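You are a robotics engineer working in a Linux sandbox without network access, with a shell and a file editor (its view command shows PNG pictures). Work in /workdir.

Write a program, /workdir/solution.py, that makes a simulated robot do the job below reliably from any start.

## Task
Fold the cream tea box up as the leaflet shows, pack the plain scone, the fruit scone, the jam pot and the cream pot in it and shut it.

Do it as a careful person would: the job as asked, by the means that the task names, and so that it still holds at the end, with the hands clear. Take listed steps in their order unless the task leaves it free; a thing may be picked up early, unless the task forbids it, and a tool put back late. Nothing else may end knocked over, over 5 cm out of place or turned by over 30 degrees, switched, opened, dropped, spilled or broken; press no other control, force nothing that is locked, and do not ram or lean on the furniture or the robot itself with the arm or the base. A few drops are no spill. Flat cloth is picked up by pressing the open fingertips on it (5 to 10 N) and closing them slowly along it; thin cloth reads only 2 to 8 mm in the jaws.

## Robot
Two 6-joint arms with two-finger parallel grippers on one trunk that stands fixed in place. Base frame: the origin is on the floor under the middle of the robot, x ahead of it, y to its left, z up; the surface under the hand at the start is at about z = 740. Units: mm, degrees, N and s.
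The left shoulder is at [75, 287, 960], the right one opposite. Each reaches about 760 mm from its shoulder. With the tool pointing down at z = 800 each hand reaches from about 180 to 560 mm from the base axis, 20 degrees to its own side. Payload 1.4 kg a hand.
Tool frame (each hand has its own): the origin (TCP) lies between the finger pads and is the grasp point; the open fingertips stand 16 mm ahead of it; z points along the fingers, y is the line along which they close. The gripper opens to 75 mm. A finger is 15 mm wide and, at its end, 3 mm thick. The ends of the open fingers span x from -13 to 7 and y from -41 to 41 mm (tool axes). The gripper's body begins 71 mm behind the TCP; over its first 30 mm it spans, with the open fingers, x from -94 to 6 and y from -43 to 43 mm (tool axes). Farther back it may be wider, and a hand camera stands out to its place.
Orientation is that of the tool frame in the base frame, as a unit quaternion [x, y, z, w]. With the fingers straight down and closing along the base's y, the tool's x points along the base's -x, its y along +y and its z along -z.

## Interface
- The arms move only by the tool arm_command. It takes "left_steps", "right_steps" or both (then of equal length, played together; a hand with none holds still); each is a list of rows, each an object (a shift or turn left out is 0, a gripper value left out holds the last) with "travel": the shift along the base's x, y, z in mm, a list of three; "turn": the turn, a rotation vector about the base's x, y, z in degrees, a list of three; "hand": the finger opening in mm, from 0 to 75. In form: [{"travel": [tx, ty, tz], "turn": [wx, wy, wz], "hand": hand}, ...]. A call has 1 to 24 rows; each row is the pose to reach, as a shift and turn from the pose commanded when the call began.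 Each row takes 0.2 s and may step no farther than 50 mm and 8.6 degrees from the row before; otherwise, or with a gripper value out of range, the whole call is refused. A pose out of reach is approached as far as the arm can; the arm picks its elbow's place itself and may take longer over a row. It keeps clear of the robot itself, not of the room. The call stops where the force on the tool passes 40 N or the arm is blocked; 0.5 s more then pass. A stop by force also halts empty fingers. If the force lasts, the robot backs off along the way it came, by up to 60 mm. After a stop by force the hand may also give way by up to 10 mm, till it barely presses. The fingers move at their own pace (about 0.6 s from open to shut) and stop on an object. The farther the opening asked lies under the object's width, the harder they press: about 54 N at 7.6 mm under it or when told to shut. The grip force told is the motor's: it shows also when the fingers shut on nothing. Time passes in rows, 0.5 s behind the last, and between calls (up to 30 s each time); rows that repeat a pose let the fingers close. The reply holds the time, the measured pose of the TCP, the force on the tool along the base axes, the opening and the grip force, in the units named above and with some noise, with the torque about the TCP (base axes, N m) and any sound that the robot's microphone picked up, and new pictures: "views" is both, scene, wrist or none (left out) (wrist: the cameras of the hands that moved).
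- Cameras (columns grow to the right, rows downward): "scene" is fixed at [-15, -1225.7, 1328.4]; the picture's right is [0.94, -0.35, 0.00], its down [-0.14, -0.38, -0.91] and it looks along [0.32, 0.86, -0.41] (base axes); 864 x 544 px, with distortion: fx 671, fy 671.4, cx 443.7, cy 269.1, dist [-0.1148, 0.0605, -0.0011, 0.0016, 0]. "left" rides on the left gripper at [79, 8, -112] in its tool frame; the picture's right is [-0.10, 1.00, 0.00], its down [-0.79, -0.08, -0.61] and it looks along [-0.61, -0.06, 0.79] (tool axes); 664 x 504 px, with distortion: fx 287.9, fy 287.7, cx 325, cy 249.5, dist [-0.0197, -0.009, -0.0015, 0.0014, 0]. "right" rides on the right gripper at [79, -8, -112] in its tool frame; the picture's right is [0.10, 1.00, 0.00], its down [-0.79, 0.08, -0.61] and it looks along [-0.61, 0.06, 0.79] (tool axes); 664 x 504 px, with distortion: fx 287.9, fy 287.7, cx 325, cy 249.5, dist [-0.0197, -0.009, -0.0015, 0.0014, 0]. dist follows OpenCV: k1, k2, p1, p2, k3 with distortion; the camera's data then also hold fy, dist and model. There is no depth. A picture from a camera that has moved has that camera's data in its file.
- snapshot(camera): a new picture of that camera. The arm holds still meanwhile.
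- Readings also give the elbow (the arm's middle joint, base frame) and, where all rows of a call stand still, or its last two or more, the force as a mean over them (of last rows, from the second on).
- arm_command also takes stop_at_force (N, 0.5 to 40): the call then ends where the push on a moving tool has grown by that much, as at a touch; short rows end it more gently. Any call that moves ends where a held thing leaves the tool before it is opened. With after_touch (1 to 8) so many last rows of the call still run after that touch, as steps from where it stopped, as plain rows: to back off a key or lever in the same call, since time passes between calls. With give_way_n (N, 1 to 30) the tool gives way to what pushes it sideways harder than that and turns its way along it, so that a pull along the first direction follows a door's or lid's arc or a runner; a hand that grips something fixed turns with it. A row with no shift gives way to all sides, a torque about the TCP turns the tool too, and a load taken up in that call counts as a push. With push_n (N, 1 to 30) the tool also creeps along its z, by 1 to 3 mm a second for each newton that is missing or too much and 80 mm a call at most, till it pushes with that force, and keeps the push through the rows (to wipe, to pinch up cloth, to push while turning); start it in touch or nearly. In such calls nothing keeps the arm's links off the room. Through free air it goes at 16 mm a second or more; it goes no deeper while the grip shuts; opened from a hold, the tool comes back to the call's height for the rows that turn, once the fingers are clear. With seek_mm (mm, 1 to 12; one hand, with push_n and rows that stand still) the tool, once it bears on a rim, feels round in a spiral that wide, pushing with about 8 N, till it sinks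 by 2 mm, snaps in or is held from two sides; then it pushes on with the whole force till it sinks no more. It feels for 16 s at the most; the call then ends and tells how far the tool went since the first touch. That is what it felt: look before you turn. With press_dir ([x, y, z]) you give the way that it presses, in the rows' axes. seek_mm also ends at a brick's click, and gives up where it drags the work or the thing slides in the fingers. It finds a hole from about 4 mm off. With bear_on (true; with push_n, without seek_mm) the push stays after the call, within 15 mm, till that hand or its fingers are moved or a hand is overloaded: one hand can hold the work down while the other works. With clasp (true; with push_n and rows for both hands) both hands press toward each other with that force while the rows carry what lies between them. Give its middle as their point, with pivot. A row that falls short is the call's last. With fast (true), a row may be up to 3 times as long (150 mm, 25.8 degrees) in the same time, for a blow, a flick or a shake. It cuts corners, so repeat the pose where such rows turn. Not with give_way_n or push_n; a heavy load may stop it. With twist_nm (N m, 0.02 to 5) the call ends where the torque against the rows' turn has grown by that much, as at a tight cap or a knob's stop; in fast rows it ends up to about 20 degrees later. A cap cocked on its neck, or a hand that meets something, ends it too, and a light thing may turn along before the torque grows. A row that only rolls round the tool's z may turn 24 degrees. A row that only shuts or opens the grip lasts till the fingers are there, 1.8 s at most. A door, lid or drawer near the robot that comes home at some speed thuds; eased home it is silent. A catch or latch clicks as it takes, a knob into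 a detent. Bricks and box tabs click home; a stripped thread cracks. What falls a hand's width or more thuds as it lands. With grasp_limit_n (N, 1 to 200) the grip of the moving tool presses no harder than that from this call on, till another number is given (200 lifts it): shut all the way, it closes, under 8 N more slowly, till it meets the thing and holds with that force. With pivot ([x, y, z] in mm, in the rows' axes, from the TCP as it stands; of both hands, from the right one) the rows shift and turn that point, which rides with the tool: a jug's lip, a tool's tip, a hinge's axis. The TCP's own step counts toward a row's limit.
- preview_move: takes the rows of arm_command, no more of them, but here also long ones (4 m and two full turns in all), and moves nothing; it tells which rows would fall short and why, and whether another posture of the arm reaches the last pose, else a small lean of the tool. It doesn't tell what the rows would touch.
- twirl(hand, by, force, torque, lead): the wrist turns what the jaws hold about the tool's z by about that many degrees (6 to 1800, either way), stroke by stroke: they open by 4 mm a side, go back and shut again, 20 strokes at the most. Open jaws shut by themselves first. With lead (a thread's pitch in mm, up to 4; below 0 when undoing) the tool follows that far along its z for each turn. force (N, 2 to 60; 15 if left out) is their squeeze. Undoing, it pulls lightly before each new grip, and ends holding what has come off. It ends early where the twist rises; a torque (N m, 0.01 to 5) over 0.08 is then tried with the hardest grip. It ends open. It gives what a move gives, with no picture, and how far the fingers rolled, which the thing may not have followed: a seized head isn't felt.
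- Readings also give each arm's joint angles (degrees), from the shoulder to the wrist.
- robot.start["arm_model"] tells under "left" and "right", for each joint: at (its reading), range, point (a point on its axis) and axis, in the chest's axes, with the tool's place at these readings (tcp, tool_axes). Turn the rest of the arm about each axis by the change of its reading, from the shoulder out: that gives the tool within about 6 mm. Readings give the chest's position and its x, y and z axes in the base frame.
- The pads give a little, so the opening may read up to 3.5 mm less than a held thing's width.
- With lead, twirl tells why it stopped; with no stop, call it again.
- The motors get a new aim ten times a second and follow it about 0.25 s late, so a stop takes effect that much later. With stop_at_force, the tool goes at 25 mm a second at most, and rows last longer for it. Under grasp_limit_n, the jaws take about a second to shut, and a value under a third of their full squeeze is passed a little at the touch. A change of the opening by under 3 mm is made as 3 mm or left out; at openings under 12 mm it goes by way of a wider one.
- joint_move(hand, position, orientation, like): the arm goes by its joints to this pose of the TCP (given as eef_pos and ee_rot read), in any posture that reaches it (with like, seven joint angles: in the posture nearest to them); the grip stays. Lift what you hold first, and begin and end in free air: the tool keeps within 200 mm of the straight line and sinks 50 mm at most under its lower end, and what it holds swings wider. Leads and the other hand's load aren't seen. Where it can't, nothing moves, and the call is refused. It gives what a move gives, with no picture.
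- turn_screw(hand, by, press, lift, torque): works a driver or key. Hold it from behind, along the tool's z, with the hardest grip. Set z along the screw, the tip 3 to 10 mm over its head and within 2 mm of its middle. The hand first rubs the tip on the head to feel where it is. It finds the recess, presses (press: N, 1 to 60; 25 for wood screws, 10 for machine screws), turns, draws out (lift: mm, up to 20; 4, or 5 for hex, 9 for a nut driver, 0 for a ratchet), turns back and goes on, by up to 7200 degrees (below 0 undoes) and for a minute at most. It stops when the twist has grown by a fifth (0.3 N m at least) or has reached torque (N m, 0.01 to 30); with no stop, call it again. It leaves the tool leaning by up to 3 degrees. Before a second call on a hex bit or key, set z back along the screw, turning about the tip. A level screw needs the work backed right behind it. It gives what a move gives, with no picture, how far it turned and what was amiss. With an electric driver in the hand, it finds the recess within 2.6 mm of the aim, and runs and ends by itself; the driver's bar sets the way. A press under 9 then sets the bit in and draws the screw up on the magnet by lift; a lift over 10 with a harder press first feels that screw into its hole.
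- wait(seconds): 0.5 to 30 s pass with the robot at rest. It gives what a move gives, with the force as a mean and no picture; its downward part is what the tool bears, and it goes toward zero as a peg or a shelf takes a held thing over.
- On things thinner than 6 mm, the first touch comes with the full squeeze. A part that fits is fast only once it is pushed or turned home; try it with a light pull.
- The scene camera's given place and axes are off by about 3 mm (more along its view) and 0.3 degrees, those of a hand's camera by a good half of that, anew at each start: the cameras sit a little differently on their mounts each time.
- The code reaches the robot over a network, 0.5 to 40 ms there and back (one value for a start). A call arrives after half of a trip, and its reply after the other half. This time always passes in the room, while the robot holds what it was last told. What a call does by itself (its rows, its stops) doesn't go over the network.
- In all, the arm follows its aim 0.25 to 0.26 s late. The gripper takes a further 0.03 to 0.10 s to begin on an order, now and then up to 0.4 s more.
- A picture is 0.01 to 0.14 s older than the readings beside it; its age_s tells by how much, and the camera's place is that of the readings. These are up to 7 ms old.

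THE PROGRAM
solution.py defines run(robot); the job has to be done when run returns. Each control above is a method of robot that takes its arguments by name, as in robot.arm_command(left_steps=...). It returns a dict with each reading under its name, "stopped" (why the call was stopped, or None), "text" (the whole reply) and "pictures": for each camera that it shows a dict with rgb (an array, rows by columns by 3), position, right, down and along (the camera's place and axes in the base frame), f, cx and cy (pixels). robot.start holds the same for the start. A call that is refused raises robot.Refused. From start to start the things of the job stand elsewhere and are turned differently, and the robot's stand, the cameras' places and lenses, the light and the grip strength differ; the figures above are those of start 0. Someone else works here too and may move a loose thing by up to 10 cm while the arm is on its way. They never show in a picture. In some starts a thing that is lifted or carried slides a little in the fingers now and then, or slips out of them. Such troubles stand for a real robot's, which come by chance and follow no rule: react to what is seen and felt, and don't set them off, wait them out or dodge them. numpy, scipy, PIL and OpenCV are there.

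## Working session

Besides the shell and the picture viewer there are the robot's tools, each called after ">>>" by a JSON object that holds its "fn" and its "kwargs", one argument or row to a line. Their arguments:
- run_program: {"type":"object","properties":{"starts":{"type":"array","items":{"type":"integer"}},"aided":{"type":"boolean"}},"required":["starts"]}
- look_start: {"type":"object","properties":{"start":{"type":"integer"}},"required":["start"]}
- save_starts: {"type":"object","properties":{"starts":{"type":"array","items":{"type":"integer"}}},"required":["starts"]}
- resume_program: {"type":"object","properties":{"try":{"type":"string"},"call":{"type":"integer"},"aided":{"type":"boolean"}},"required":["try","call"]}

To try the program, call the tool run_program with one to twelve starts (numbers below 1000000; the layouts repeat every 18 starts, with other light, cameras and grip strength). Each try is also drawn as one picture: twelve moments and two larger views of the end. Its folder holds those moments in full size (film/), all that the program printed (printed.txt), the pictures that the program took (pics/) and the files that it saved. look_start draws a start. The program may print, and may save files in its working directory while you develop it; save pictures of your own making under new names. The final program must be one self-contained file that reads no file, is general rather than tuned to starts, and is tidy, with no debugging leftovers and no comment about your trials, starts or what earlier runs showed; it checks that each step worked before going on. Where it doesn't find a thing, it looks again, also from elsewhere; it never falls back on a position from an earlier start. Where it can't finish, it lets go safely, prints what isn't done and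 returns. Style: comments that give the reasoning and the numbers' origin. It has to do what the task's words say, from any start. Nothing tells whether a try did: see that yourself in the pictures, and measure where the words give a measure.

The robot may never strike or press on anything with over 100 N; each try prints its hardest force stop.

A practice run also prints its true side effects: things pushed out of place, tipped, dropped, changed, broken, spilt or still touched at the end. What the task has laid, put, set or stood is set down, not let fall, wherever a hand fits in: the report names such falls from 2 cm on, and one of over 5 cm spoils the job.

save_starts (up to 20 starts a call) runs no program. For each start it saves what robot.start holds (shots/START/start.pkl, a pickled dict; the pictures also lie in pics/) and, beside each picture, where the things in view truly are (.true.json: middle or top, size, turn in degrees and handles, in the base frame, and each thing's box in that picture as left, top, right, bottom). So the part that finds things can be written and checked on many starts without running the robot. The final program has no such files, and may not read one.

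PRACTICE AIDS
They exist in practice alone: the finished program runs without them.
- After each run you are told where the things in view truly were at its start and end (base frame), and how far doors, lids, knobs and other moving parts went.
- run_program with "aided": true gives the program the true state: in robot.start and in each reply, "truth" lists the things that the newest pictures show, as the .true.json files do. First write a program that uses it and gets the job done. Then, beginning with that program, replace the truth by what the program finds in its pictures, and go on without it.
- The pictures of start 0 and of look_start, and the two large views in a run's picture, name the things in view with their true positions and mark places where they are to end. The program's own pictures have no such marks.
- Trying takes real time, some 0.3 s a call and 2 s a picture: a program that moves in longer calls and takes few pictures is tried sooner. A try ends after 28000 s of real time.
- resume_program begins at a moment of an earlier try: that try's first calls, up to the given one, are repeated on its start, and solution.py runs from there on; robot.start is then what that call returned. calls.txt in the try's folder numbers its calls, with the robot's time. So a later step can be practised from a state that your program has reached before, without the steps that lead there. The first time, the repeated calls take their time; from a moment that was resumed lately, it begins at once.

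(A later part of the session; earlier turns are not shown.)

```bash
cd /workdir; cat src/a_core.py
```

```text
import contextlib
import math
import re

import cv2
import numpy as np
from scipy.optimize import least_squares
from scipy.spatial.transform import Rotation

TABLE = 740.0                       # height of the table top
CARD = 2.7                          # thickness of the card
X, Y, Z = np.eye(3)
DOWN = np.diag([-1.0, 1.0, -1.0])   # fingers straight down, closing along y
TIP = np.array([0.0, 0.0, 16.0])    # the fingertips in the tool frame
HANDS = ('left', 'right')
SIGN = {'left': 1, 'right': -1}     # the side of the base's y that a hand lives on
OTHER = {'left': 'right', 'right': 'left'}


class Trouble(Exception):
    """A step did not work."""


def vec(*v):
    return np.array(v, float)


def unit(v):
    return v / np.linalg.norm(v)


def cos_sin(degrees):
    return math.cos(math.radians(degrees)), math.sin(math.radians(degrees))


def turn(axis, degrees):
    """Rotation matrix about a unit axis."""
    (c, s), (x, y, z) = cos_sin(degrees), axis
    k = np.array([[0, -z, y], [z, 0, -x], [-y, x, 0]])
    return np.eye(3) + s * k + (1 - c) * k @ k


def from_rotvec(degrees):
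    return Rotation.from_rotvec(degrees, degrees=True).as_matrix()


def to_rotvec(R):
    return Rotation.from_matrix(R).as_rotvec(degrees=True)


def orthonormal(M):
    u, _, v = np.linalg.svd(M)
    return u @ v


class Pose:
    """Place p and axes R of a tool or a frame; for a tool also the opening w (None: keep it)."""

    def __init__(self, p, R, w=None):
        self.p, self.R, self.w = np.array(p, float), R, w

    def at(self, point):
        return self.p + np.asarray(point, float) @ self.R.T

    def local(self, point):
        return (np.asarray(point, float) - self.p) @ self.R

    def shifted(self, by):
        return Pose(self.p + by, self.R, self.w)

    def opened(self, w):
        return Pose(self.p, self.R, w)

    def tool(self, place, R, point=TIP, w=None):
        """The tool pose that puts a point of the tool at a place; place and R are given in this frame."""
        R = self.R @ R
        return Pose(self.at(place) - R @ point, R, w)

    @property
    def yaw(self):
        return math.degrees(math.atan2(self.R[1, 0], self.R[0, 0]))


# ---------------------------------------------------------------- arms

class Arm:
    """One arm: its chain, its latest readings and how far these lie from the truth."""

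    JOINTS = [0, 1, 3, 4, 5, 6]     # the third of the seven readings belongs to no joint
    # Give of the joints in degrees per N m, from the lag under load: servo plus the flex that no reading shows.
    FLEX = vec(0.05, 0.05, 0.17, 1.1, 0.5, 0.5)
    GIVE = np.degrees(1 / vec(200, 350, 250, 15, 15, 9)) + FLEX
    # The faults that part the readings from the truth: joint offsets (6, degrees), sag under the arm's own weight
    # (4, degrees per N m), shifts of the shoulder and of the tool (3 + 3, mm), and the camera's shift and turn on
    # its mount (3 mm + 3 degrees). Each has a usual value and a spread.
    USUAL = np.r_[np.zeros(6), FLEX[1:5], np.zeros(12)]
    SPREAD = np.r_[1, 1, 1.5, 1.5, 1.5, 4, 0.05, 0.1, 0.4, 0.4, [5] * 3, [1.5] * 3, [2] * 3, [0.2] * 3]

    def __init__(self, start, hand):
        model, chest = start['arm_model'][hand], vec(*start['chest position'])
        self.hand = hand
        self.home = np.array(model['at'], float)[self.JOINTS]
        self.range = np.array(model['range'], float)[self.JOINTS]
        self.points = np.array(model['point'], float)[self.JOINTS] + chest
        self.axes = np.array([unit(a) for a in np.array(model['axis'], float)[self.JOINTS]])
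        self.tool = Pose(chest + model['tcp'], orthonormal(np.array(model['tool_axes'], float).T))
        self.fault = self.USUAL
        self.read(start)
        self.command = self.reading

    def read(self, reply):
        h = self.hand
        self.reading = Pose(reply[h + '_eef_pos'], Rotation.from_quat(reply[h + '_ee_rot']).as_matrix())
        self.q = np.array(reply[h + '_joint angles'], float)[self.JOINTS]
        self.force = np.array(reply[h + '_contact_force'], float)
        self.width = reply[h + '_width']

    def chain(self, q):
        """The tool's pose and each joint's point and axis at the joint angles q."""
        R, t, points, axes = np.eye(3), np.zeros(3), [], []
        for point, axis, angle in zip(self.points, self.axes, q - self.home):
            points.append(R @ point + t)
            axes.append(R @ axis)
            r = turn(axis, angle)
            t, R = t + R @ (point - r @ point), R @ r
        return Pose(R @ self.tool.p + t, R @ self.tool.R), np.array(points), np.array(axes)

    def solve(self, pose, q=None):
        """Joint angles for a pose, and the degrees left to the nearest joint end (below 0: out of reach)."""
        q = self.home if q is None else q
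        for _ in range(40):
            now, points, axes = self.chain(q)
            miss = np.r_[pose.p - now.p, 200 * np.radians(to_rotvec(pose.R @ now.R.T))]
            if np.abs(miss).max() < 0.1:
                return q, min((q - self.range[:, 0]).min(), (self.range[:, 1] - q).min())
            J = np.r_[np.cross(axes, now.p - points).T, 200 * axes.T]
            step = np.degrees(np.linalg.solve(J.T @ J + 25 * np.eye(6), J.T @ miss))
            q = q + step * min(1, 20 / np.abs(step).max())
        return q, -np.linalg.norm(miss)

    def effects(self, q):
        """6 x 16 matrix: how the first 16 faults shift (mm) and turn (degrees) the tool at the angles q."""
        pose, points, axes = self.chain(q)
        # Rough masses (kg) and centres of the links give the weight's torque on each joint.
        links = [(1, 1.2, (points[1] + points[2]) / 2), (2, 1.0, (points[2] + points[3]) / 2),
                 (3, 0.4, points[3]), (4, 0.4, points[4]), (5, 0.7, pose.at((-44, 0, -90)))]
        torque = [sum(m * np.cross(c - points[j], -9.81e-3 * Z) @ axes[j] for k, m, c in links if k >= j)
                  for j in range(1, 5)]
        J = np.r_[np.radians(np.cross(axes, pose.p - points)).T, axes.T]
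        return np.c_[J, J[:, 1:5] * torque, np.eye(6, 3), np.eye(6, 3) @ pose.R]

    def camera_effects(self, camera):
        """How all the faults shift and turn the hand's camera, which is now read to be at that place."""
        effects = self.effects(self.q)
        effects[:3] += np.radians(np.cross(effects[3:].T, camera - self.reading.p)).T
        return np.c_[effects, np.kron(np.eye(2), self.reading.R)]

    def corrected(self, pose, q, way=1):
        """The true pose for a read one (way 1), or the reading for a true one (way -1)."""
        e = way * self.effects(q) @ self.fault[:16]
        return Pose(pose.p + e[:3], from_rotvec(e[3:]) @ pose.R, pose.w)

    @property
    def pose(self):
        return self.corrected(self.reading, self.q)

    @property
    def aim(self):
        return self.corrected(self.command, self.q).opened(None)

    def as_read(self, pose):
        return self.corrected(pose, self.solve(pose, self.q)[0], -1)

    def pushing(self, pose, force, point=TIP):
        """The pose to command so that the soft arm stands at `pose` while `point` pushes with `force`."""
        q = self.solve(pose, self.q)[0]
        now, points, axes = self.chain(q)
        bent = self.chain(q + self.GIVE * (np.cross(axes, now.at(point) - points) @ force) / 1000)[0]
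        return Pose(pose.p + bent.p - now.p, bent.R @ now.R.T @ pose.R, pose.w)


class Body:
    """Moves both arms through true poses."""

    SAFE = TABLE + 68               # fingertips at this height clear the open tray and all the food

    def __init__(self, robot):
        self.robot = robot
        self.arms = {h: Arm(robot.start, h) for h in HANDS}
        self.clicks = 0

    def note(self, reply):
        for arm in self.arms.values():
            arm.read(reply)
        self.clicks += ' '.join(re.findall(r'heard:.*', reply['text'])).count('click')
        return reply

    def rows(self, hand, poses):
        now = self.arms[hand].command
        return [dict(travel=(p.p - now.p).tolist(), turn=to_rotvec(p.R @ now.R.T).tolist(),
                     **({} if p.w is None else {'hand': float(p.w)})) for p in poses]

    def paths(self, goals):
        """Goals (a pose or a list for each hand) as lists of equal length, in terms of the readings."""
        goals = {h: g if isinstance(g, list) else [g] for h, g in goals.items()}
        n = max(map(len, goals.values()))
        paths = {h: [self.arms[h].as_read(p) for p in g] for h, g in goals.items()}
        return {h: p + p[-1:] * (n - len(p)) for h, p in paths.items()}

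    def move(self, goals, step=12, twist=4, rest=0, carrying=False):
        """Straight lines through the goals at `step` mm and `twist` degrees a row, then `rest` rows still."""
        poses = {h: p + p[-1:] * rest for h, p in self.cut(self.paths(goals), step, twist).items()}
        while any(poses.values()):
            part = {h: p[:24] for h, p in poses.items()}
            reply = self.note(self.robot.arm_command(**{h + '_steps': self.rows(h, p) for h, p in part.items()}))
            stopped, short = reply['stopped'], [h for h in part if h + ' hand out of reach' in reply['text']]
            aims = {h: part[h][-1] if h in part else arm.command for h, arm in self.arms.items()}
            for h, arm in self.arms.items():
                # A call that was cut short leaves the command where the hand has got to, a stop that of both hands.
                arm.command = arm.reading if stopped or h in short else aims[h]
            if stopped and 'left the tool' in stopped and not carrying:
                # Card that touched both fingers for a moment counts as a held thing; the move goes on.
                row = int(re.search(r'stopped in row (\d+)', reply['text']).group(1))
                left = len(next(iter(poses.values()))) - row + 1
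                poses = self.cut({h: poses[h][-left:] if h in poses else [aims[h].opened(None)] * left for h in HANDS},
                                 step, twist)
            elif stopped or short:
                raise Trouble(stopped or f'the {short[0]} hand could not get there')
            else:
                poses = {h: p[24:] for h, p in poses.items()}

    def cut(self, paths, step, twist):
        """The paths, from the present commands on, cut into rows."""
        last = {h: self.arms[h].command for h in paths}
        poses = {h: [] for h in paths}
        for goal in (dict(zip(paths, g)) for g in zip(*paths.values())):
            spin = {h: to_rotvec(goal[h].R @ last[h].R.T) for h in goal}
            n = math.ceil(max(max(np.linalg.norm(goal[h].p - last[h].p) / step, np.linalg.norm(spin[h]) / twist, 0.1)
                              for h in goal) - 1e-6)
            for h in goal:
                poses[h] += [Pose(last[h].p + (goal[h].p - last[h].p) * i / n,
                                  from_rotvec(spin[h] * i / n) @ last[h].R, goal[h].w) for i in range(1, n + 1)]
            last = goal
        return poses

    def possible(self, goals):
        paths = self.paths(goals)
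        reply = self.robot.preview_move(**{h + '_steps': self.rows(h, p) for h, p in paths.items()})
        return 'fall short' not in reply['text']

    def routes(self, goals, heights):
        """Ways from here to the goals: up, across and down; first straight, then with the hands ever more apart."""
        for apart in (None, 0, 60, 130):
            way = {}
            for h, goal in goals.items():
                now, goal = self.arms[h].aim, goal[0] if isinstance(goal, list) else goal
                a, b = (p.shifted(Z * max(0, heights.get(h, self.SAFE) - p.at(TIP)[2])) for p in (now, goal))
                # The wrist cannot roll through half a turn from DOWN, so a wide roll goes by way of the middle.
                rolls = [Pose(p.p, p.R @ DOWN).yaw for p in (a, b)]
                half = (turn(Z, sum(rolls) / 2) @ DOWN if abs(rolls[0] - rolls[1]) > 100 else
                        from_rotvec(to_rotvec(b.R @ a.R.T) / 2) @ a.R)
                across = [Pose((a.p + b.p) / 2, half, goal.w)]
                if apart is not None:
                    # Between x = 300 and 390 a hand is clear of the trunk and well within reach.
                    across = [p.shifted(vec(np.clip(p.p[0], 300, 390) - p.p[0], SIGN[h] * apart, 0))
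                              for p in [a] + across + [b]]
                way[h] = [a] + across + [b, goal]
            yield way

    def travel(self, goals, **heights):
        """Go through free air to the goals. Where a goal is a list, go to its first pose once all are in reach."""
        later = {h: g[1:] if isinstance(g, list) else [] for h, g in goals.items()}
        for way in self.routes(goals, heights):
            if self.possible({h: way[h] + later[h] for h in way}):
                self.move(way, step=45, twist=8.3, rest=1)
                return self.settle(goals)
        raise Trouble('no way for the arms')

    def settle(self, hands):
        """In free air a hand rests within 4 mm of its command; if not, the command was lost track of."""
        lost = {h: arm.aim for h, arm in self.arms.items()
                if h in hands and np.linalg.norm(arm.command.p - arm.reading.p) > 6}
        if lost:
            self.wait(0.5)
            lost = {h: p for h, p in lost.items() if np.linalg.norm(self.arms[h].pose.p - p.p) > 5}
            for h in lost:
                self.arms[h].command = self.arms[h].reading
            if lost:
                self.move(lost)

    def grip(self, hand, width, limit=200):
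        self.note(self.robot.arm_command(**{hand + '_steps': [{'hand': width}] * 2}, grasp_limit_n=limit))
        return self.arms[hand].width

    def wait(self, seconds):
        self.note(self.robot.wait(seconds=seconds))
```

```bash
cd /workdir; cat src/b_sight.py
```

```text
# ---------------------------------------------------------------- the card

def mirrored(half):
    return [half[0]] + [(-x, y) for x, y in half] + half[:0:-1]


# Each panel's parent and its outline as the blank lies flat, the crease to the parent first. The box frame lies on
# the table under the middle of the base, with y toward the front wall. "Far" is its +x side, away from the robot.
PANELS = {'base': (None, mirrored([(84, -89), (84, 89)])),
          'front wall': ('base', mirrored([(85.2, 89), (85.2, 132)])),
          'wall top': ('front wall', mirrored([(81.5, 132), (81.5, 138.7)])),
          'inner wall': ('wall top', mirrored([(81.5, 138.7), (78, 178.4)])),
          'back wall': ('base', mirrored([(84, -89), (84, -132.2)])),
          'lid': ('back wall', mirrored([(79.5, -132.2), (79.5, -300.2)])),
          'flap': ('lid', mirrored([(75, -300.2), (63, -334.3)]))}
SIDES = {1: 'far', -1: 'near'}
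for s, side in SIDES.items():
    for name, parent, outline in (
            (' side', side + ' side', [(84, 85.6), (84, -85.6), (127, -85.6), (127, 85.6)]),
            (' front ear', side + ' side', [(125, 85.6), (86.4, 85.6), (86.4, 139.8), (116, 139.8), (125, 122)]),
            (' back ear', side + ' side', [(125, -85.6), (86.4, -85.6), (86.4, -135.6), (116, -135.6), (125, -118)]),
            (' wing', 'lid', [(79.5, -295), (79.5, -136.3), (92, -143.5), (104, -158), (113, -177), (113, -282.5)]),
            (' tab', 'inner wall', [(29, 178.4), (63, 178.4), (63, 181.2), (29, 181.2)])):
        PANELS[side + name] = ('base' if name == ' side' else parent, [(s * x, y) for x, y in outline])


class Card:
    """The blank as slabs on hinges. Their faces are white, and their cut edges as brown as the table."""

    def __init__(self):
        self.names = list(PANELS)
        self.parents = [parent and self.names.index(parent) for parent, _ in PANELS.values()]
        outlines = [np.c_[outline, np.full(len(outline), CARD / 2)] for _, outline in PANELS.values()]
        self.hinges = np.array([(o[0] + o[1]) / 2 for o in outlines])
        self.axes = np.array([unit(o[1] - o[0]) * np.sign(np.cross(o[1] - o[0], o[2] - o[0])[2]) for o in outlines])
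        self.carries = np.eye(len(outlines), dtype=bool)      # [panel, crease]: the crease swings the panel
        planes, marks = [], []
        for i, outline in enumerate(outlines):
            if i:
                self.carries[i] |= self.carries[self.parents[i]]
            creases = [j for j, name in enumerate(self.names) if j == i or self.parents[j] == i and 'tab' not in name]
            faces = [(*Z, CARD, True), (*-Z, 0, True)]
            for a, b in zip(outline, np.roll(outline, -1, 0)):
                along, length = unit(b - a), np.linalg.norm(b - a)
                out = np.cross(along, Z) * np.sign(np.cross(along, Z) @ (a - outline.mean(0)))
                folded = any(abs(self.axes[j] @ out) + abs((self.hinges[j] - a) @ out) < 0.1 for j in creases)
                faces.append((*out, out @ a, folded))
                marks += [(*(a + along * d + Z * z), *along, i)
                          for d in np.arange(length % 6 / 2 + 3, length - 2, 6) for z in (-CARD / 2, CARD / 2)]
            planes.append(faces + faces[:1] * (8 - len(faces)))
        self.planes, self.marks = np.array(planes, float), np.array(marks)

    def unmoved(self, creases):
        """Which panels none of these creases swings."""
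        return ~self.carries[:, [self.names.index(name) for name in creases]].any(1)

    def reach(self, crease):
        """How far from a crease the card that it swings extends."""
        i = self.names.index(crease)
        marks = self.marks[~self.unmoved([crease])[self.marks[:, 6].astype(int)], :3]
        return np.linalg.norm(np.cross(marks - self.hinges[i], self.axes[i]), axis=1).max()

    def points(self, frames, column=0):
        """The marks along all edges where they now are; with column 3, the edges' directions there."""
        panel = self.marks[:, 6].astype(int)
        turned = np.einsum('nij,nj->ni', frames[0][panel], self.marks[:, column:column + 3])
        return turned if column else turned + frames[1][panel]

    def frames(self, box, angles):
        """For each panel the turn and shift that take it from flat to where it is."""
        R, t = [box.R], [box.p]
        for name, parent, hinge, axis in list(zip(self.names, self.parents, self.hinges, self.axes))[1:]:
            R.append(R[parent] @ turn(axis, angles[name]))
            t.append(t[parent] + (R[parent] - R[-1]) @ hinge)
        return np.array(R), np.array(t)

    def cast(self, frames, origin, rays):
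        """How far along each ray it meets the card (inf: never), and whether the card is white there."""
        normals = np.einsum('pij,pfj->pfi', frames[0], self.planes[..., :3])
        room = self.planes[..., 3] + np.einsum('pfi,pi->pf', normals, frames[1] - origin)
        rate = (normals.reshape(-1, 3) @ rays.T + 1e-9).astype(np.float32).reshape(*room.shape, -1)
        reach = room[..., None].astype(np.float32) / rate
        entry = np.where(rate < 0, reach, 0)
        near = entry.max(1)
        near[near >= np.where(rate > 0, reach, np.inf).min(1)] = np.inf
        panel, each = near.argmin(0), np.arange(len(rays))
        depth = near[panel, each]
        return depth, np.isfinite(depth) & (self.planes[panel, entry[panel, :, each].argmax(1), 4] > 0)

    def edges(self, frames, view, anywhere=False):
        """Points where the view should show white card end: place, panel, pixel and the way out of the white."""
        panel = self.marks[:, 6].astype(int)
        place, along = self.points(frames), self.points(frames, 3)
        pixel = view.project(place)
        out = (view.project(place + along) - pixel) @ [[0, 1], [-1, 0]]
        out /= np.linalg.norm(out, axis=1)[:, None] + 1e-9
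        depth = view.camera.local(place)[:, 2]
        k = np.flatnonzero((np.isfinite(view.sample(view.white, pixel)) | anywhere) & (depth > 30))

        def beside(pixels):
            return self.cast(frames, view.camera.p, view.rays(pixel[k] + pixels * out[k]))

        (near, white), (far, also) = beside(0.3), beside(-0.3)
        out[k[white]] *= -1
        k = k[(white != also) & (np.minimum(near, far) > depth[k] - 4)]
        # Blur swallows a strip of white or of brown that is much under two pixels wide.
        k = k[beside(-2)[1] & ~beside(1.3)[1]]
        return place[k], panel[k], pixel[k], out[k]


# ---------------------------------------------------------------- pictures

class View:
    """A picture without its distortion. `slope` tells how the robot's faults shift and turn its camera."""

    def __init__(self, picture, slope):
        self.focal, self.middle = vec(picture['f'], picture['fy']), vec(picture['cx'], picture['cy'])
        lens = np.r_[np.c_[np.diag(self.focal), self.middle], [Z]]
        self.rgb = cv2.undistort(np.asarray(picture['rgb'], np.float32), lens, vec(*picture['dist']))
        self.given = Pose(picture['position'], orthonormal(np.c_[picture['right'], picture['down'], picture['along']]))
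        self.camera, self.slope = self.given, slope
        self.own = np.zeros(6)      # what is left over for this picture alone, chiefly play in the joints
        # Light and shade change the brightness tenfold but leave blue over red alone: about 0.47 on the wood,
        # 1.7 times that on the card and 3 times that on the trays.
        red, _, blue = np.moveaxis(cv2.GaussianBlur(self.rgb, (0, 0), 0.7) + 1, 2, 0)
        wood = (blue / red)[(blue < 0.62 * red) & (red > 90)]
        wood = np.median(wood) if len(wood) > 5000 else 0.47
        self.tint = blue / red / wood
        # The grippers are as grey as the card but far darker; thin dark lines are the card's own cut edges.
        dark = (red < np.where(self.tint > 1.2, 0.36, 0.27) * np.percentile(red, 90)).astype(np.uint8)
        self.dark = cv2.dilate(cv2.morphologyEx(dark, cv2.MORPH_OPEN, np.ones((7, 7))), np.ones((5, 5))) > 0
        self.white = np.where(self.dark | (self.tint > 2.3), np.nan, blue - 1.3 * wood * red).astype(np.float32)

    def aim(self, faults):
        twist = self.slope @ faults + self.own
        self.camera = Pose(self.given.p + twist[:3], from_rotvec(twist[3:]) @ self.given.R)

    def project(self, places):
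        seen = self.camera.local(places)
        return seen[..., :2] / np.maximum(seen[..., 2:], 1) * self.focal + self.middle

    def rays(self, pixels):
        flat = (pixels - self.middle) / self.focal
        return np.concatenate([flat, np.ones_like(flat[..., :1])], -1) @ self.camera.R.T

    def ground(self, pixels, height):
        rays = self.rays(pixels)
        return self.camera.p + rays * (height - self.camera.p[2]) / rays[..., 2:]

    @staticmethod
    def sample(image, pixels):
        """The image at the pixels; nan outside it."""
        if not pixels.size:
            return np.zeros(pixels.shape[:-1])
        grid = pixels.reshape(len(pixels), -1, 2).astype(np.float32)
        values = cv2.remap(image, grid, None, cv2.INTER_LINEAR, borderValue=(np.nan,) * 3)
        return values.reshape(pixels.shape[:-1] + image.shape[2:])

    def steps(self, pixels, out, radius):
        """Where within the radius the white ends, along `out`, and how clearly: 0 to 1, or nan if that is hidden."""
        offsets = np.arange(-radius - 2, radius + 2.1, 0.5)
        line = self.sample(self.white, pixels[:, None] + offsets[:, None] * out[:, None])
        inner, outer = line[:, :-6], line[:, 6:]
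        clear = np.nan_to_num((inner > 0) * (inner - outer) / (np.abs(inner) + np.abs(outer) + 8))
        drop = np.nan_to_num(line[:, 1:-5] - line[:, 5:-1])
        best, each = (drop * clear.clip(0))[:, 1:-1].argmax(1) + 1, np.arange(len(line))
        a, b, c = (drop[each, best + k] for k in (-1, 0, 1))
        offset = offsets[3 + best] + np.clip(0.25 * (c - a) / np.maximum(2 * b - a - c, 1e-3), -0.5, 0.5)
        return offset, np.where(np.isnan(inner + outer)[:, len(offsets) // 2 - 3], np.nan, clear[each, best])

    def rates(self, places, out):
        """Pixels along `out` for each mm that a place moves, and for each mm and degree that the camera does."""
        seen = self.camera.local(places)
        across = out * self.focal / seen[:, 2:]
        rate = np.c_[across, -(across * seen[:, :2]).sum(1) / seen[:, 2]] @ self.camera.R.T
        return rate, -np.c_[rate, np.radians(np.cross(places - self.camera.p, rate))]

    def fingertip(self, guess):
        """The pixel of the fingertip that points up the picture near the guess, or None."""
        grid = guess + np.stack(np.meshgrid(np.arange(-16, 16, 0.25), np.arange(-12, 22, 0.25)), -1)
        red = self.sample(self.rgb, grid)[..., 0]
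        finger, behind = np.percentile(red, 12), np.median(red[:40])
        count, labels = cv2.connectedComponents((red < (finger + behind) / 2).astype(np.uint8))
        rows, columns = np.nonzero(labels == np.bincount(labels[-1], minlength=count + 1)[1:].argmax() + 1)
        if behind < 2.2 * finger or not len(rows) or rows.min() == 0:
            return None
        # The tip is 3 mm, some 6 pixels, wide: its top 3 pixels cover about 18.
        top = rows < rows.min() + 12
        return grid[0, 0] + vec(columns[top].mean(), rows[top].mean()) / 4 if 10 < top.sum() / 16 < 26 else None


class Sight:
    """Keeps the box's pose, its creases' angles and the robot's faults in step with the pictures."""

    SLOTS = {'left': slice(0, 22), 'right': slice(22, 44), 'scene': slice(44, 50)}
    FINGERTIP = vec(4.5, 39.55, 16)    # what a hand's camera sees as the end of an open finger

    def __init__(self, arms):
        self.arms, self.card, self.levers = arms, Card(), {}
        self.box = self.kept = None     # the pose being worked out, and the one that the last look ended with
        self.angles = dict.fromkeys(self.card.names[1:], 0.0)
        self.faults = np.r_[Arm.USUAL, Arm.USUAL, np.zeros(6)]
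        # Covariance of the faults and of the box's x, y and yaw.
        self.doubt = np.diag(np.r_[Arm.SPREAD, Arm.SPREAD, [4] * 3, [0.3] * 3, 30, 30, 10] ** 2)
        for hand, arm in arms.items():
            arm.fault = self.faults[self.SLOTS[hand]]

    def view(self, camera, picture):
        view, arm = View(picture, np.zeros((6, len(self.faults)))), self.arms.get(camera)
        if arm:
            # The camera's place is reckoned from the tool's, so that the two cannot drift apart.
            view.given.p = arm.reading.p - view.given.R @ self.levers.setdefault(camera, view.given.local(arm.reading.p))
        view.slope[:, self.SLOTS[camera]] = arm.camera_effects(view.given.p) if arm else np.eye(6)
        view.aim(self.faults)
        return view

    def mount(self, hand, view):
        """Learn from the open fingertips in its picture how a hand's camera sits. Tells whether both showed."""
        arm, mount = self.arms[hand], np.arange(len(self.faults))[self.SLOTS[hand]][-6:]
        view.camera = view.given
        tips = arm.reading.at([self.FINGERTIP * (1, k, 1) for k in (-1, 1)])
        guesses = view.project(tips)
        found = [view.fingertip(guess) for guess in guesses]
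        seen = arm.width > 74 and all(pixel is not None for pixel in found)
        if seen:
            J = np.zeros((4, len(self.doubt)))
            J[:, mount] = view.rates(tips.repeat(2, 0), np.tile(np.eye(2), (2, 1)))[1] @ view.slope[:, mount]
            gain = self.doubt @ J.T @ np.linalg.inv(J @ self.doubt @ J.T + 0.5 ** 2 * np.eye(4))
            self.faults += gain[:-3] @ ((found - guesses).ravel() - J[:, :-3] @ self.faults)
            self.doubt -= gain @ J @ self.doubt
        view.aim(self.faults)
        return seen

    def release(self, box):
        """Forget where the box was; it is now somewhere near this pose."""
        self.box = self.kept = box
        self.doubt[-3:], self.doubt[:, -3:] = 0, 0
        self.doubt[-3:, -3:] = np.diag(vec(30, 30, 10) ** 2)

    def align(self, view, shift, swing):
        """Shift and turn a view's camera, whose place is not yet known well, until it sees the box where it is."""
        box = self.search([view], self.box, shift, swing)[0]
        view.own += np.r_[self.box.at(box.local(view.camera.p)) - view.camera.p, 0, 0, self.box.yaw - box.yaw]
        view.aim(self.faults)

    def search(self, views, box, shift, swing, leave=()):
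        """The pose within `shift` mm and `swing` degrees of the box that best puts card inside its outline and
        table outside, and the share of the outline where that holds."""
        counts = self.card.unmoved(leave)
        for margin, step, twist in ((8, 10, 3), (3, 2.5, 0.75)):
            frames = self.card.frames(box, self.angles)
            grid = np.arange(-shift, shift + 0.1, step)
            shifts = np.stack(np.meshgrid(grid, grid, 0), -1).reshape(-1, 3).astype(np.float32)
            turns = np.arange(-swing, swing + 0.1, twist)
            score, count = np.zeros((len(turns), len(shifts))), 1
            for view in views:
                places, panel, _, out = self.card.edges(frames, view, anywhere=True)
                out = margin * out @ view.camera.R[:, :2].T
                (_, white), (depth, _) = (self.card.cast(frames, view.camera.p, places + k * out - view.camera.p)
                                          for k in (-1, 1))
                pairs = np.stack([places - out, places + out])[:, white & np.isinf(depth) & counts[panel]][:, ::2]
                colour = np.where(np.isnan(view.white), np.nan, np.log(view.tint.clip(1.05, 1.6)) / 0.42).astype(np.float32)
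                for i, angle in enumerate(turns):
                    turned = box.p + (pairs - box.p) @ turn(Z, angle).T
                    inner, outer = (view.sample(colour, view.project(shifts[:, None] + p)) for p in turned)
                    score[i] += np.nansum(inner - outer, 1)
                count += pairs.shape[1]
            i, k = np.unravel_index(score.argmax(), score.shape)
            box, shift, swing = Pose(box.p + shifts[k], turn(Z, turns[i]) @ box.R), step, twist
        return box, score.max() / count

    def scan(self, views, trials):
        """Of the trial angles, adopt those whose edges the views show best."""
        def score(trial):
            frames = self.card.frames(self.box, {**self.angles, **trial})
            total = 0
            for view in views:
                offset, clear = view.steps(*self.card.edges(frames, view)[2:], 2.5)
                total += np.nansum(np.minimum(clear, 0.6) * (1 - (offset / 4) ** 2) - 0.25)
            return total

        self.angles.update(max(trials, key=score))

    def fit(self, views, radii, leave=(), learn=True):
        """Bring faults, pose and angles into the best agreement with the edges, seeking these ever nearer.
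        Panels swung by the creases in `leave` don't count. Gives the share of edges met in each view."""
        names, n = self.card.names, len(self.faults)
        first = n + 2 + len(names)
        # Unknowns: faults, box (x, y, yaw), angles, each view's own twist. A crease that was folded creeps.
        creep = [0.01 if 'tab' in name else 0.5 if abs(self.angles[name]) < 3 else 3 for name in names[1:]]
        prior = np.diag(np.r_[np.zeros(n), 0.3, 0.3, 0.1, creep, ([0.8] * 3 + [0.2] * 3) * len(views)] ** 2)
        prior[:n + 3, :n + 3] += self.doubt
        weight, faults = np.linalg.inv(prior), self.faults.copy()
        moved = np.r_[np.zeros(first), np.ravel([view.own for view in views])]
        moved[n:n + 3] = *(self.box.p - self.kept.p)[:2], to_rotvec(self.box.R @ self.kept.R.T)[2]
        counts = self.card.unmoved(leave)
        for radius in radii:
            R, t = frames = self.card.frames(self.box, self.angles)
            axes, hinges = np.einsum('pij,pj->pi', R, self.card.axes), np.einsum('pij,pj->pi', R, self.card.hinges) + t
            axes[0], hinges[0] = Z, self.box.p
            rows, misses, shares = [], [], []
            for i, view in enumerate(views):
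                places, panel, pixels, out = self.card.edges(frames, view)
                offset, clear = view.steps(pixels, out, radius)
                k = (clear > 0.3) & counts[panel]
                shares.append((k & (np.abs(offset) < 1.2)).sum() / ((np.isfinite(clear) & counts[panel]).sum() + 10))
                rate, twist = view.rates(places[k], out[k])
                swing = np.einsum('npi,ni->np', np.cross(axes, places[k, None] - hinges), rate)
                J = np.zeros((k.sum(), len(moved)))
                J[:, :first] = np.c_[twist @ view.slope, rate[:, :2], np.radians(swing) * self.card.carries[panel[k]]]
                J[:, first + 6 * i:first + 6 * i + 6] = twist
                rows.append(J)
                misses.append(offset[k])
            J, miss, step = np.concatenate(rows), np.concatenate(misses), np.zeros(len(moved))
            scale = max(0.6, radius / 4)
            for _ in range(4):
                # Cauchy weights: an edge that belongs to something else pulls hardly at all.
                trust = 1 / (scale ** 2 + (miss - J @ step) ** 2) / 2
                normal = J.T @ (J * trust[:, None]) + weight
                step = np.linalg.solve(normal, J.T @ (trust * miss) - weight @ moved)
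            moved += step
            self.box = Pose(self.box.p + (*step[n:n + 2], 0), turn(Z, step[n + 2]) @ self.box.R)
            for name, change in zip(names[1:], step[n + 3:first]):
                self.angles[name] = max(self.angles[name] + change, -60 if 'ear' in name else -4)
            for view, own in zip(views, moved[first:].reshape(-1, 6)):
                view.own = own.copy()
                view.aim(faults + moved[:n])
        if learn:
            self.faults += moved[:n]
            self.kept, self.doubt = self.box, np.linalg.inv(normal)[:n + 3, :n + 3]
        else:
            for view in views:
                view.own += view.slope @ moved[:n]
        return shares

    def update(self, views, creases=()):
        """Take in new views, with the angles of these creases unknown. Tells whether they showed the box."""
        angles, kept = dict(self.angles), self.kept
        found = self.search(views, kept, 120, 21, creases)[0]
        # The search is good to a few mm, so a box that seems to have moved less than 10 is taken to lie still.
        if np.linalg.norm(found.p - kept.p) > 10 or abs(found.yaw - kept.yaw) > 3 or self.doubt[-1, -1] > 50:
            self.release(found)
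        self.fit(views, (9, 6, 3), creases, learn=False)
        for name in creases:
            low, high = (-60, 130) if 'ear' in name else (-6, 110)
            self.scan(views, [{name: angle} for angle in np.arange(low, high, math.degrees(4 / self.card.reach(name)))])
        if max(self.fit(views, (4, 3, 2), learn=False)) < 0.5:
            self.angles.update(angles)
            self.release(kept)
            return False
        self.fit(views, (2, 2))
        return True


class Room:
    """The table seen from above: where its near edge runs and how much free space there is at each place."""

    CELL = 3
    XS, YS = np.arange(150, 720, CELL), np.arange(-630, 630, CELL)

    def __init__(self, sight, views):
        grid = np.stack(np.meshgrid(self.XS, self.YS, TABLE, indexing='ij'), -1)[:, :, 0]
        tints, rises = [], []
        for view in views:
            pixels = view.project(grid)
            tints.append(view.sample(np.where(view.dark, np.nan, view.tint).astype(np.float32), pixels))
            # The floor is wood too, but darker and duller than the table.
            red, _, blue = np.moveaxis(view.sample(view.rgb, pixels), 2, 0)
            glow = np.where(tints[-1] < 1.45, np.log(np.maximum(red - blue, 5)), np.nan)[:, np.abs(self.YS) < 300]
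            rises.append((glow[4:] + glow[3:-1] - glow[1:-3] - glow[:-4]).clip(-1, 1) / 2)
        rises = np.concatenate(rises, 1)[self.XS[2:-2] < sight.box.p[0]]
        rise = np.nansum(rises, 1) / (np.isfinite(rises).sum(1) + 60)
        # The grain gives steps of up to 0.1, the edge 0.2 or more. An edge out of view is too near to matter.
        self.edge = self.XS[rise.argmax() + 2] if rise.max() > 0.14 else 0
        above = sight.box.p + 5000 * Z
        blank = sight.card.cast(sight.card.frames(sight.box, sight.angles), above, (grid - above).reshape(-1, 3))[0]
        blank = cv2.dilate(np.isfinite(blank).reshape(grid.shape[:2]).astype(np.uint8), np.ones((3, 3)))
        # Whatever most views don't show as wood is in the way, unless it is the blank or lies off the table.
        taken = (np.ma.median(np.ma.masked_invalid(tints), 0).filled(0) > 1.33) & (blank == 0)
        taken[self.XS < self.edge] = False
        taken = cv2.morphologyEx(taken.astype(np.uint8), cv2.MORPH_OPEN, np.ones((5, 5)))
        inside, outside = (cv2.distanceTransform(mask, cv2.DIST_L2, 5) for mask in (taken, 1 - taken))
        self.free = self.CELL * (outside - inside)

    def clearance(self, places):
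        cells = np.rint((places[:, :2] - (self.XS[0], self.YS[0])) / self.CELL).astype(int)
        return self.free[tuple(cells.clip(0, np.array(self.free.shape) - 1).T)].min()
```

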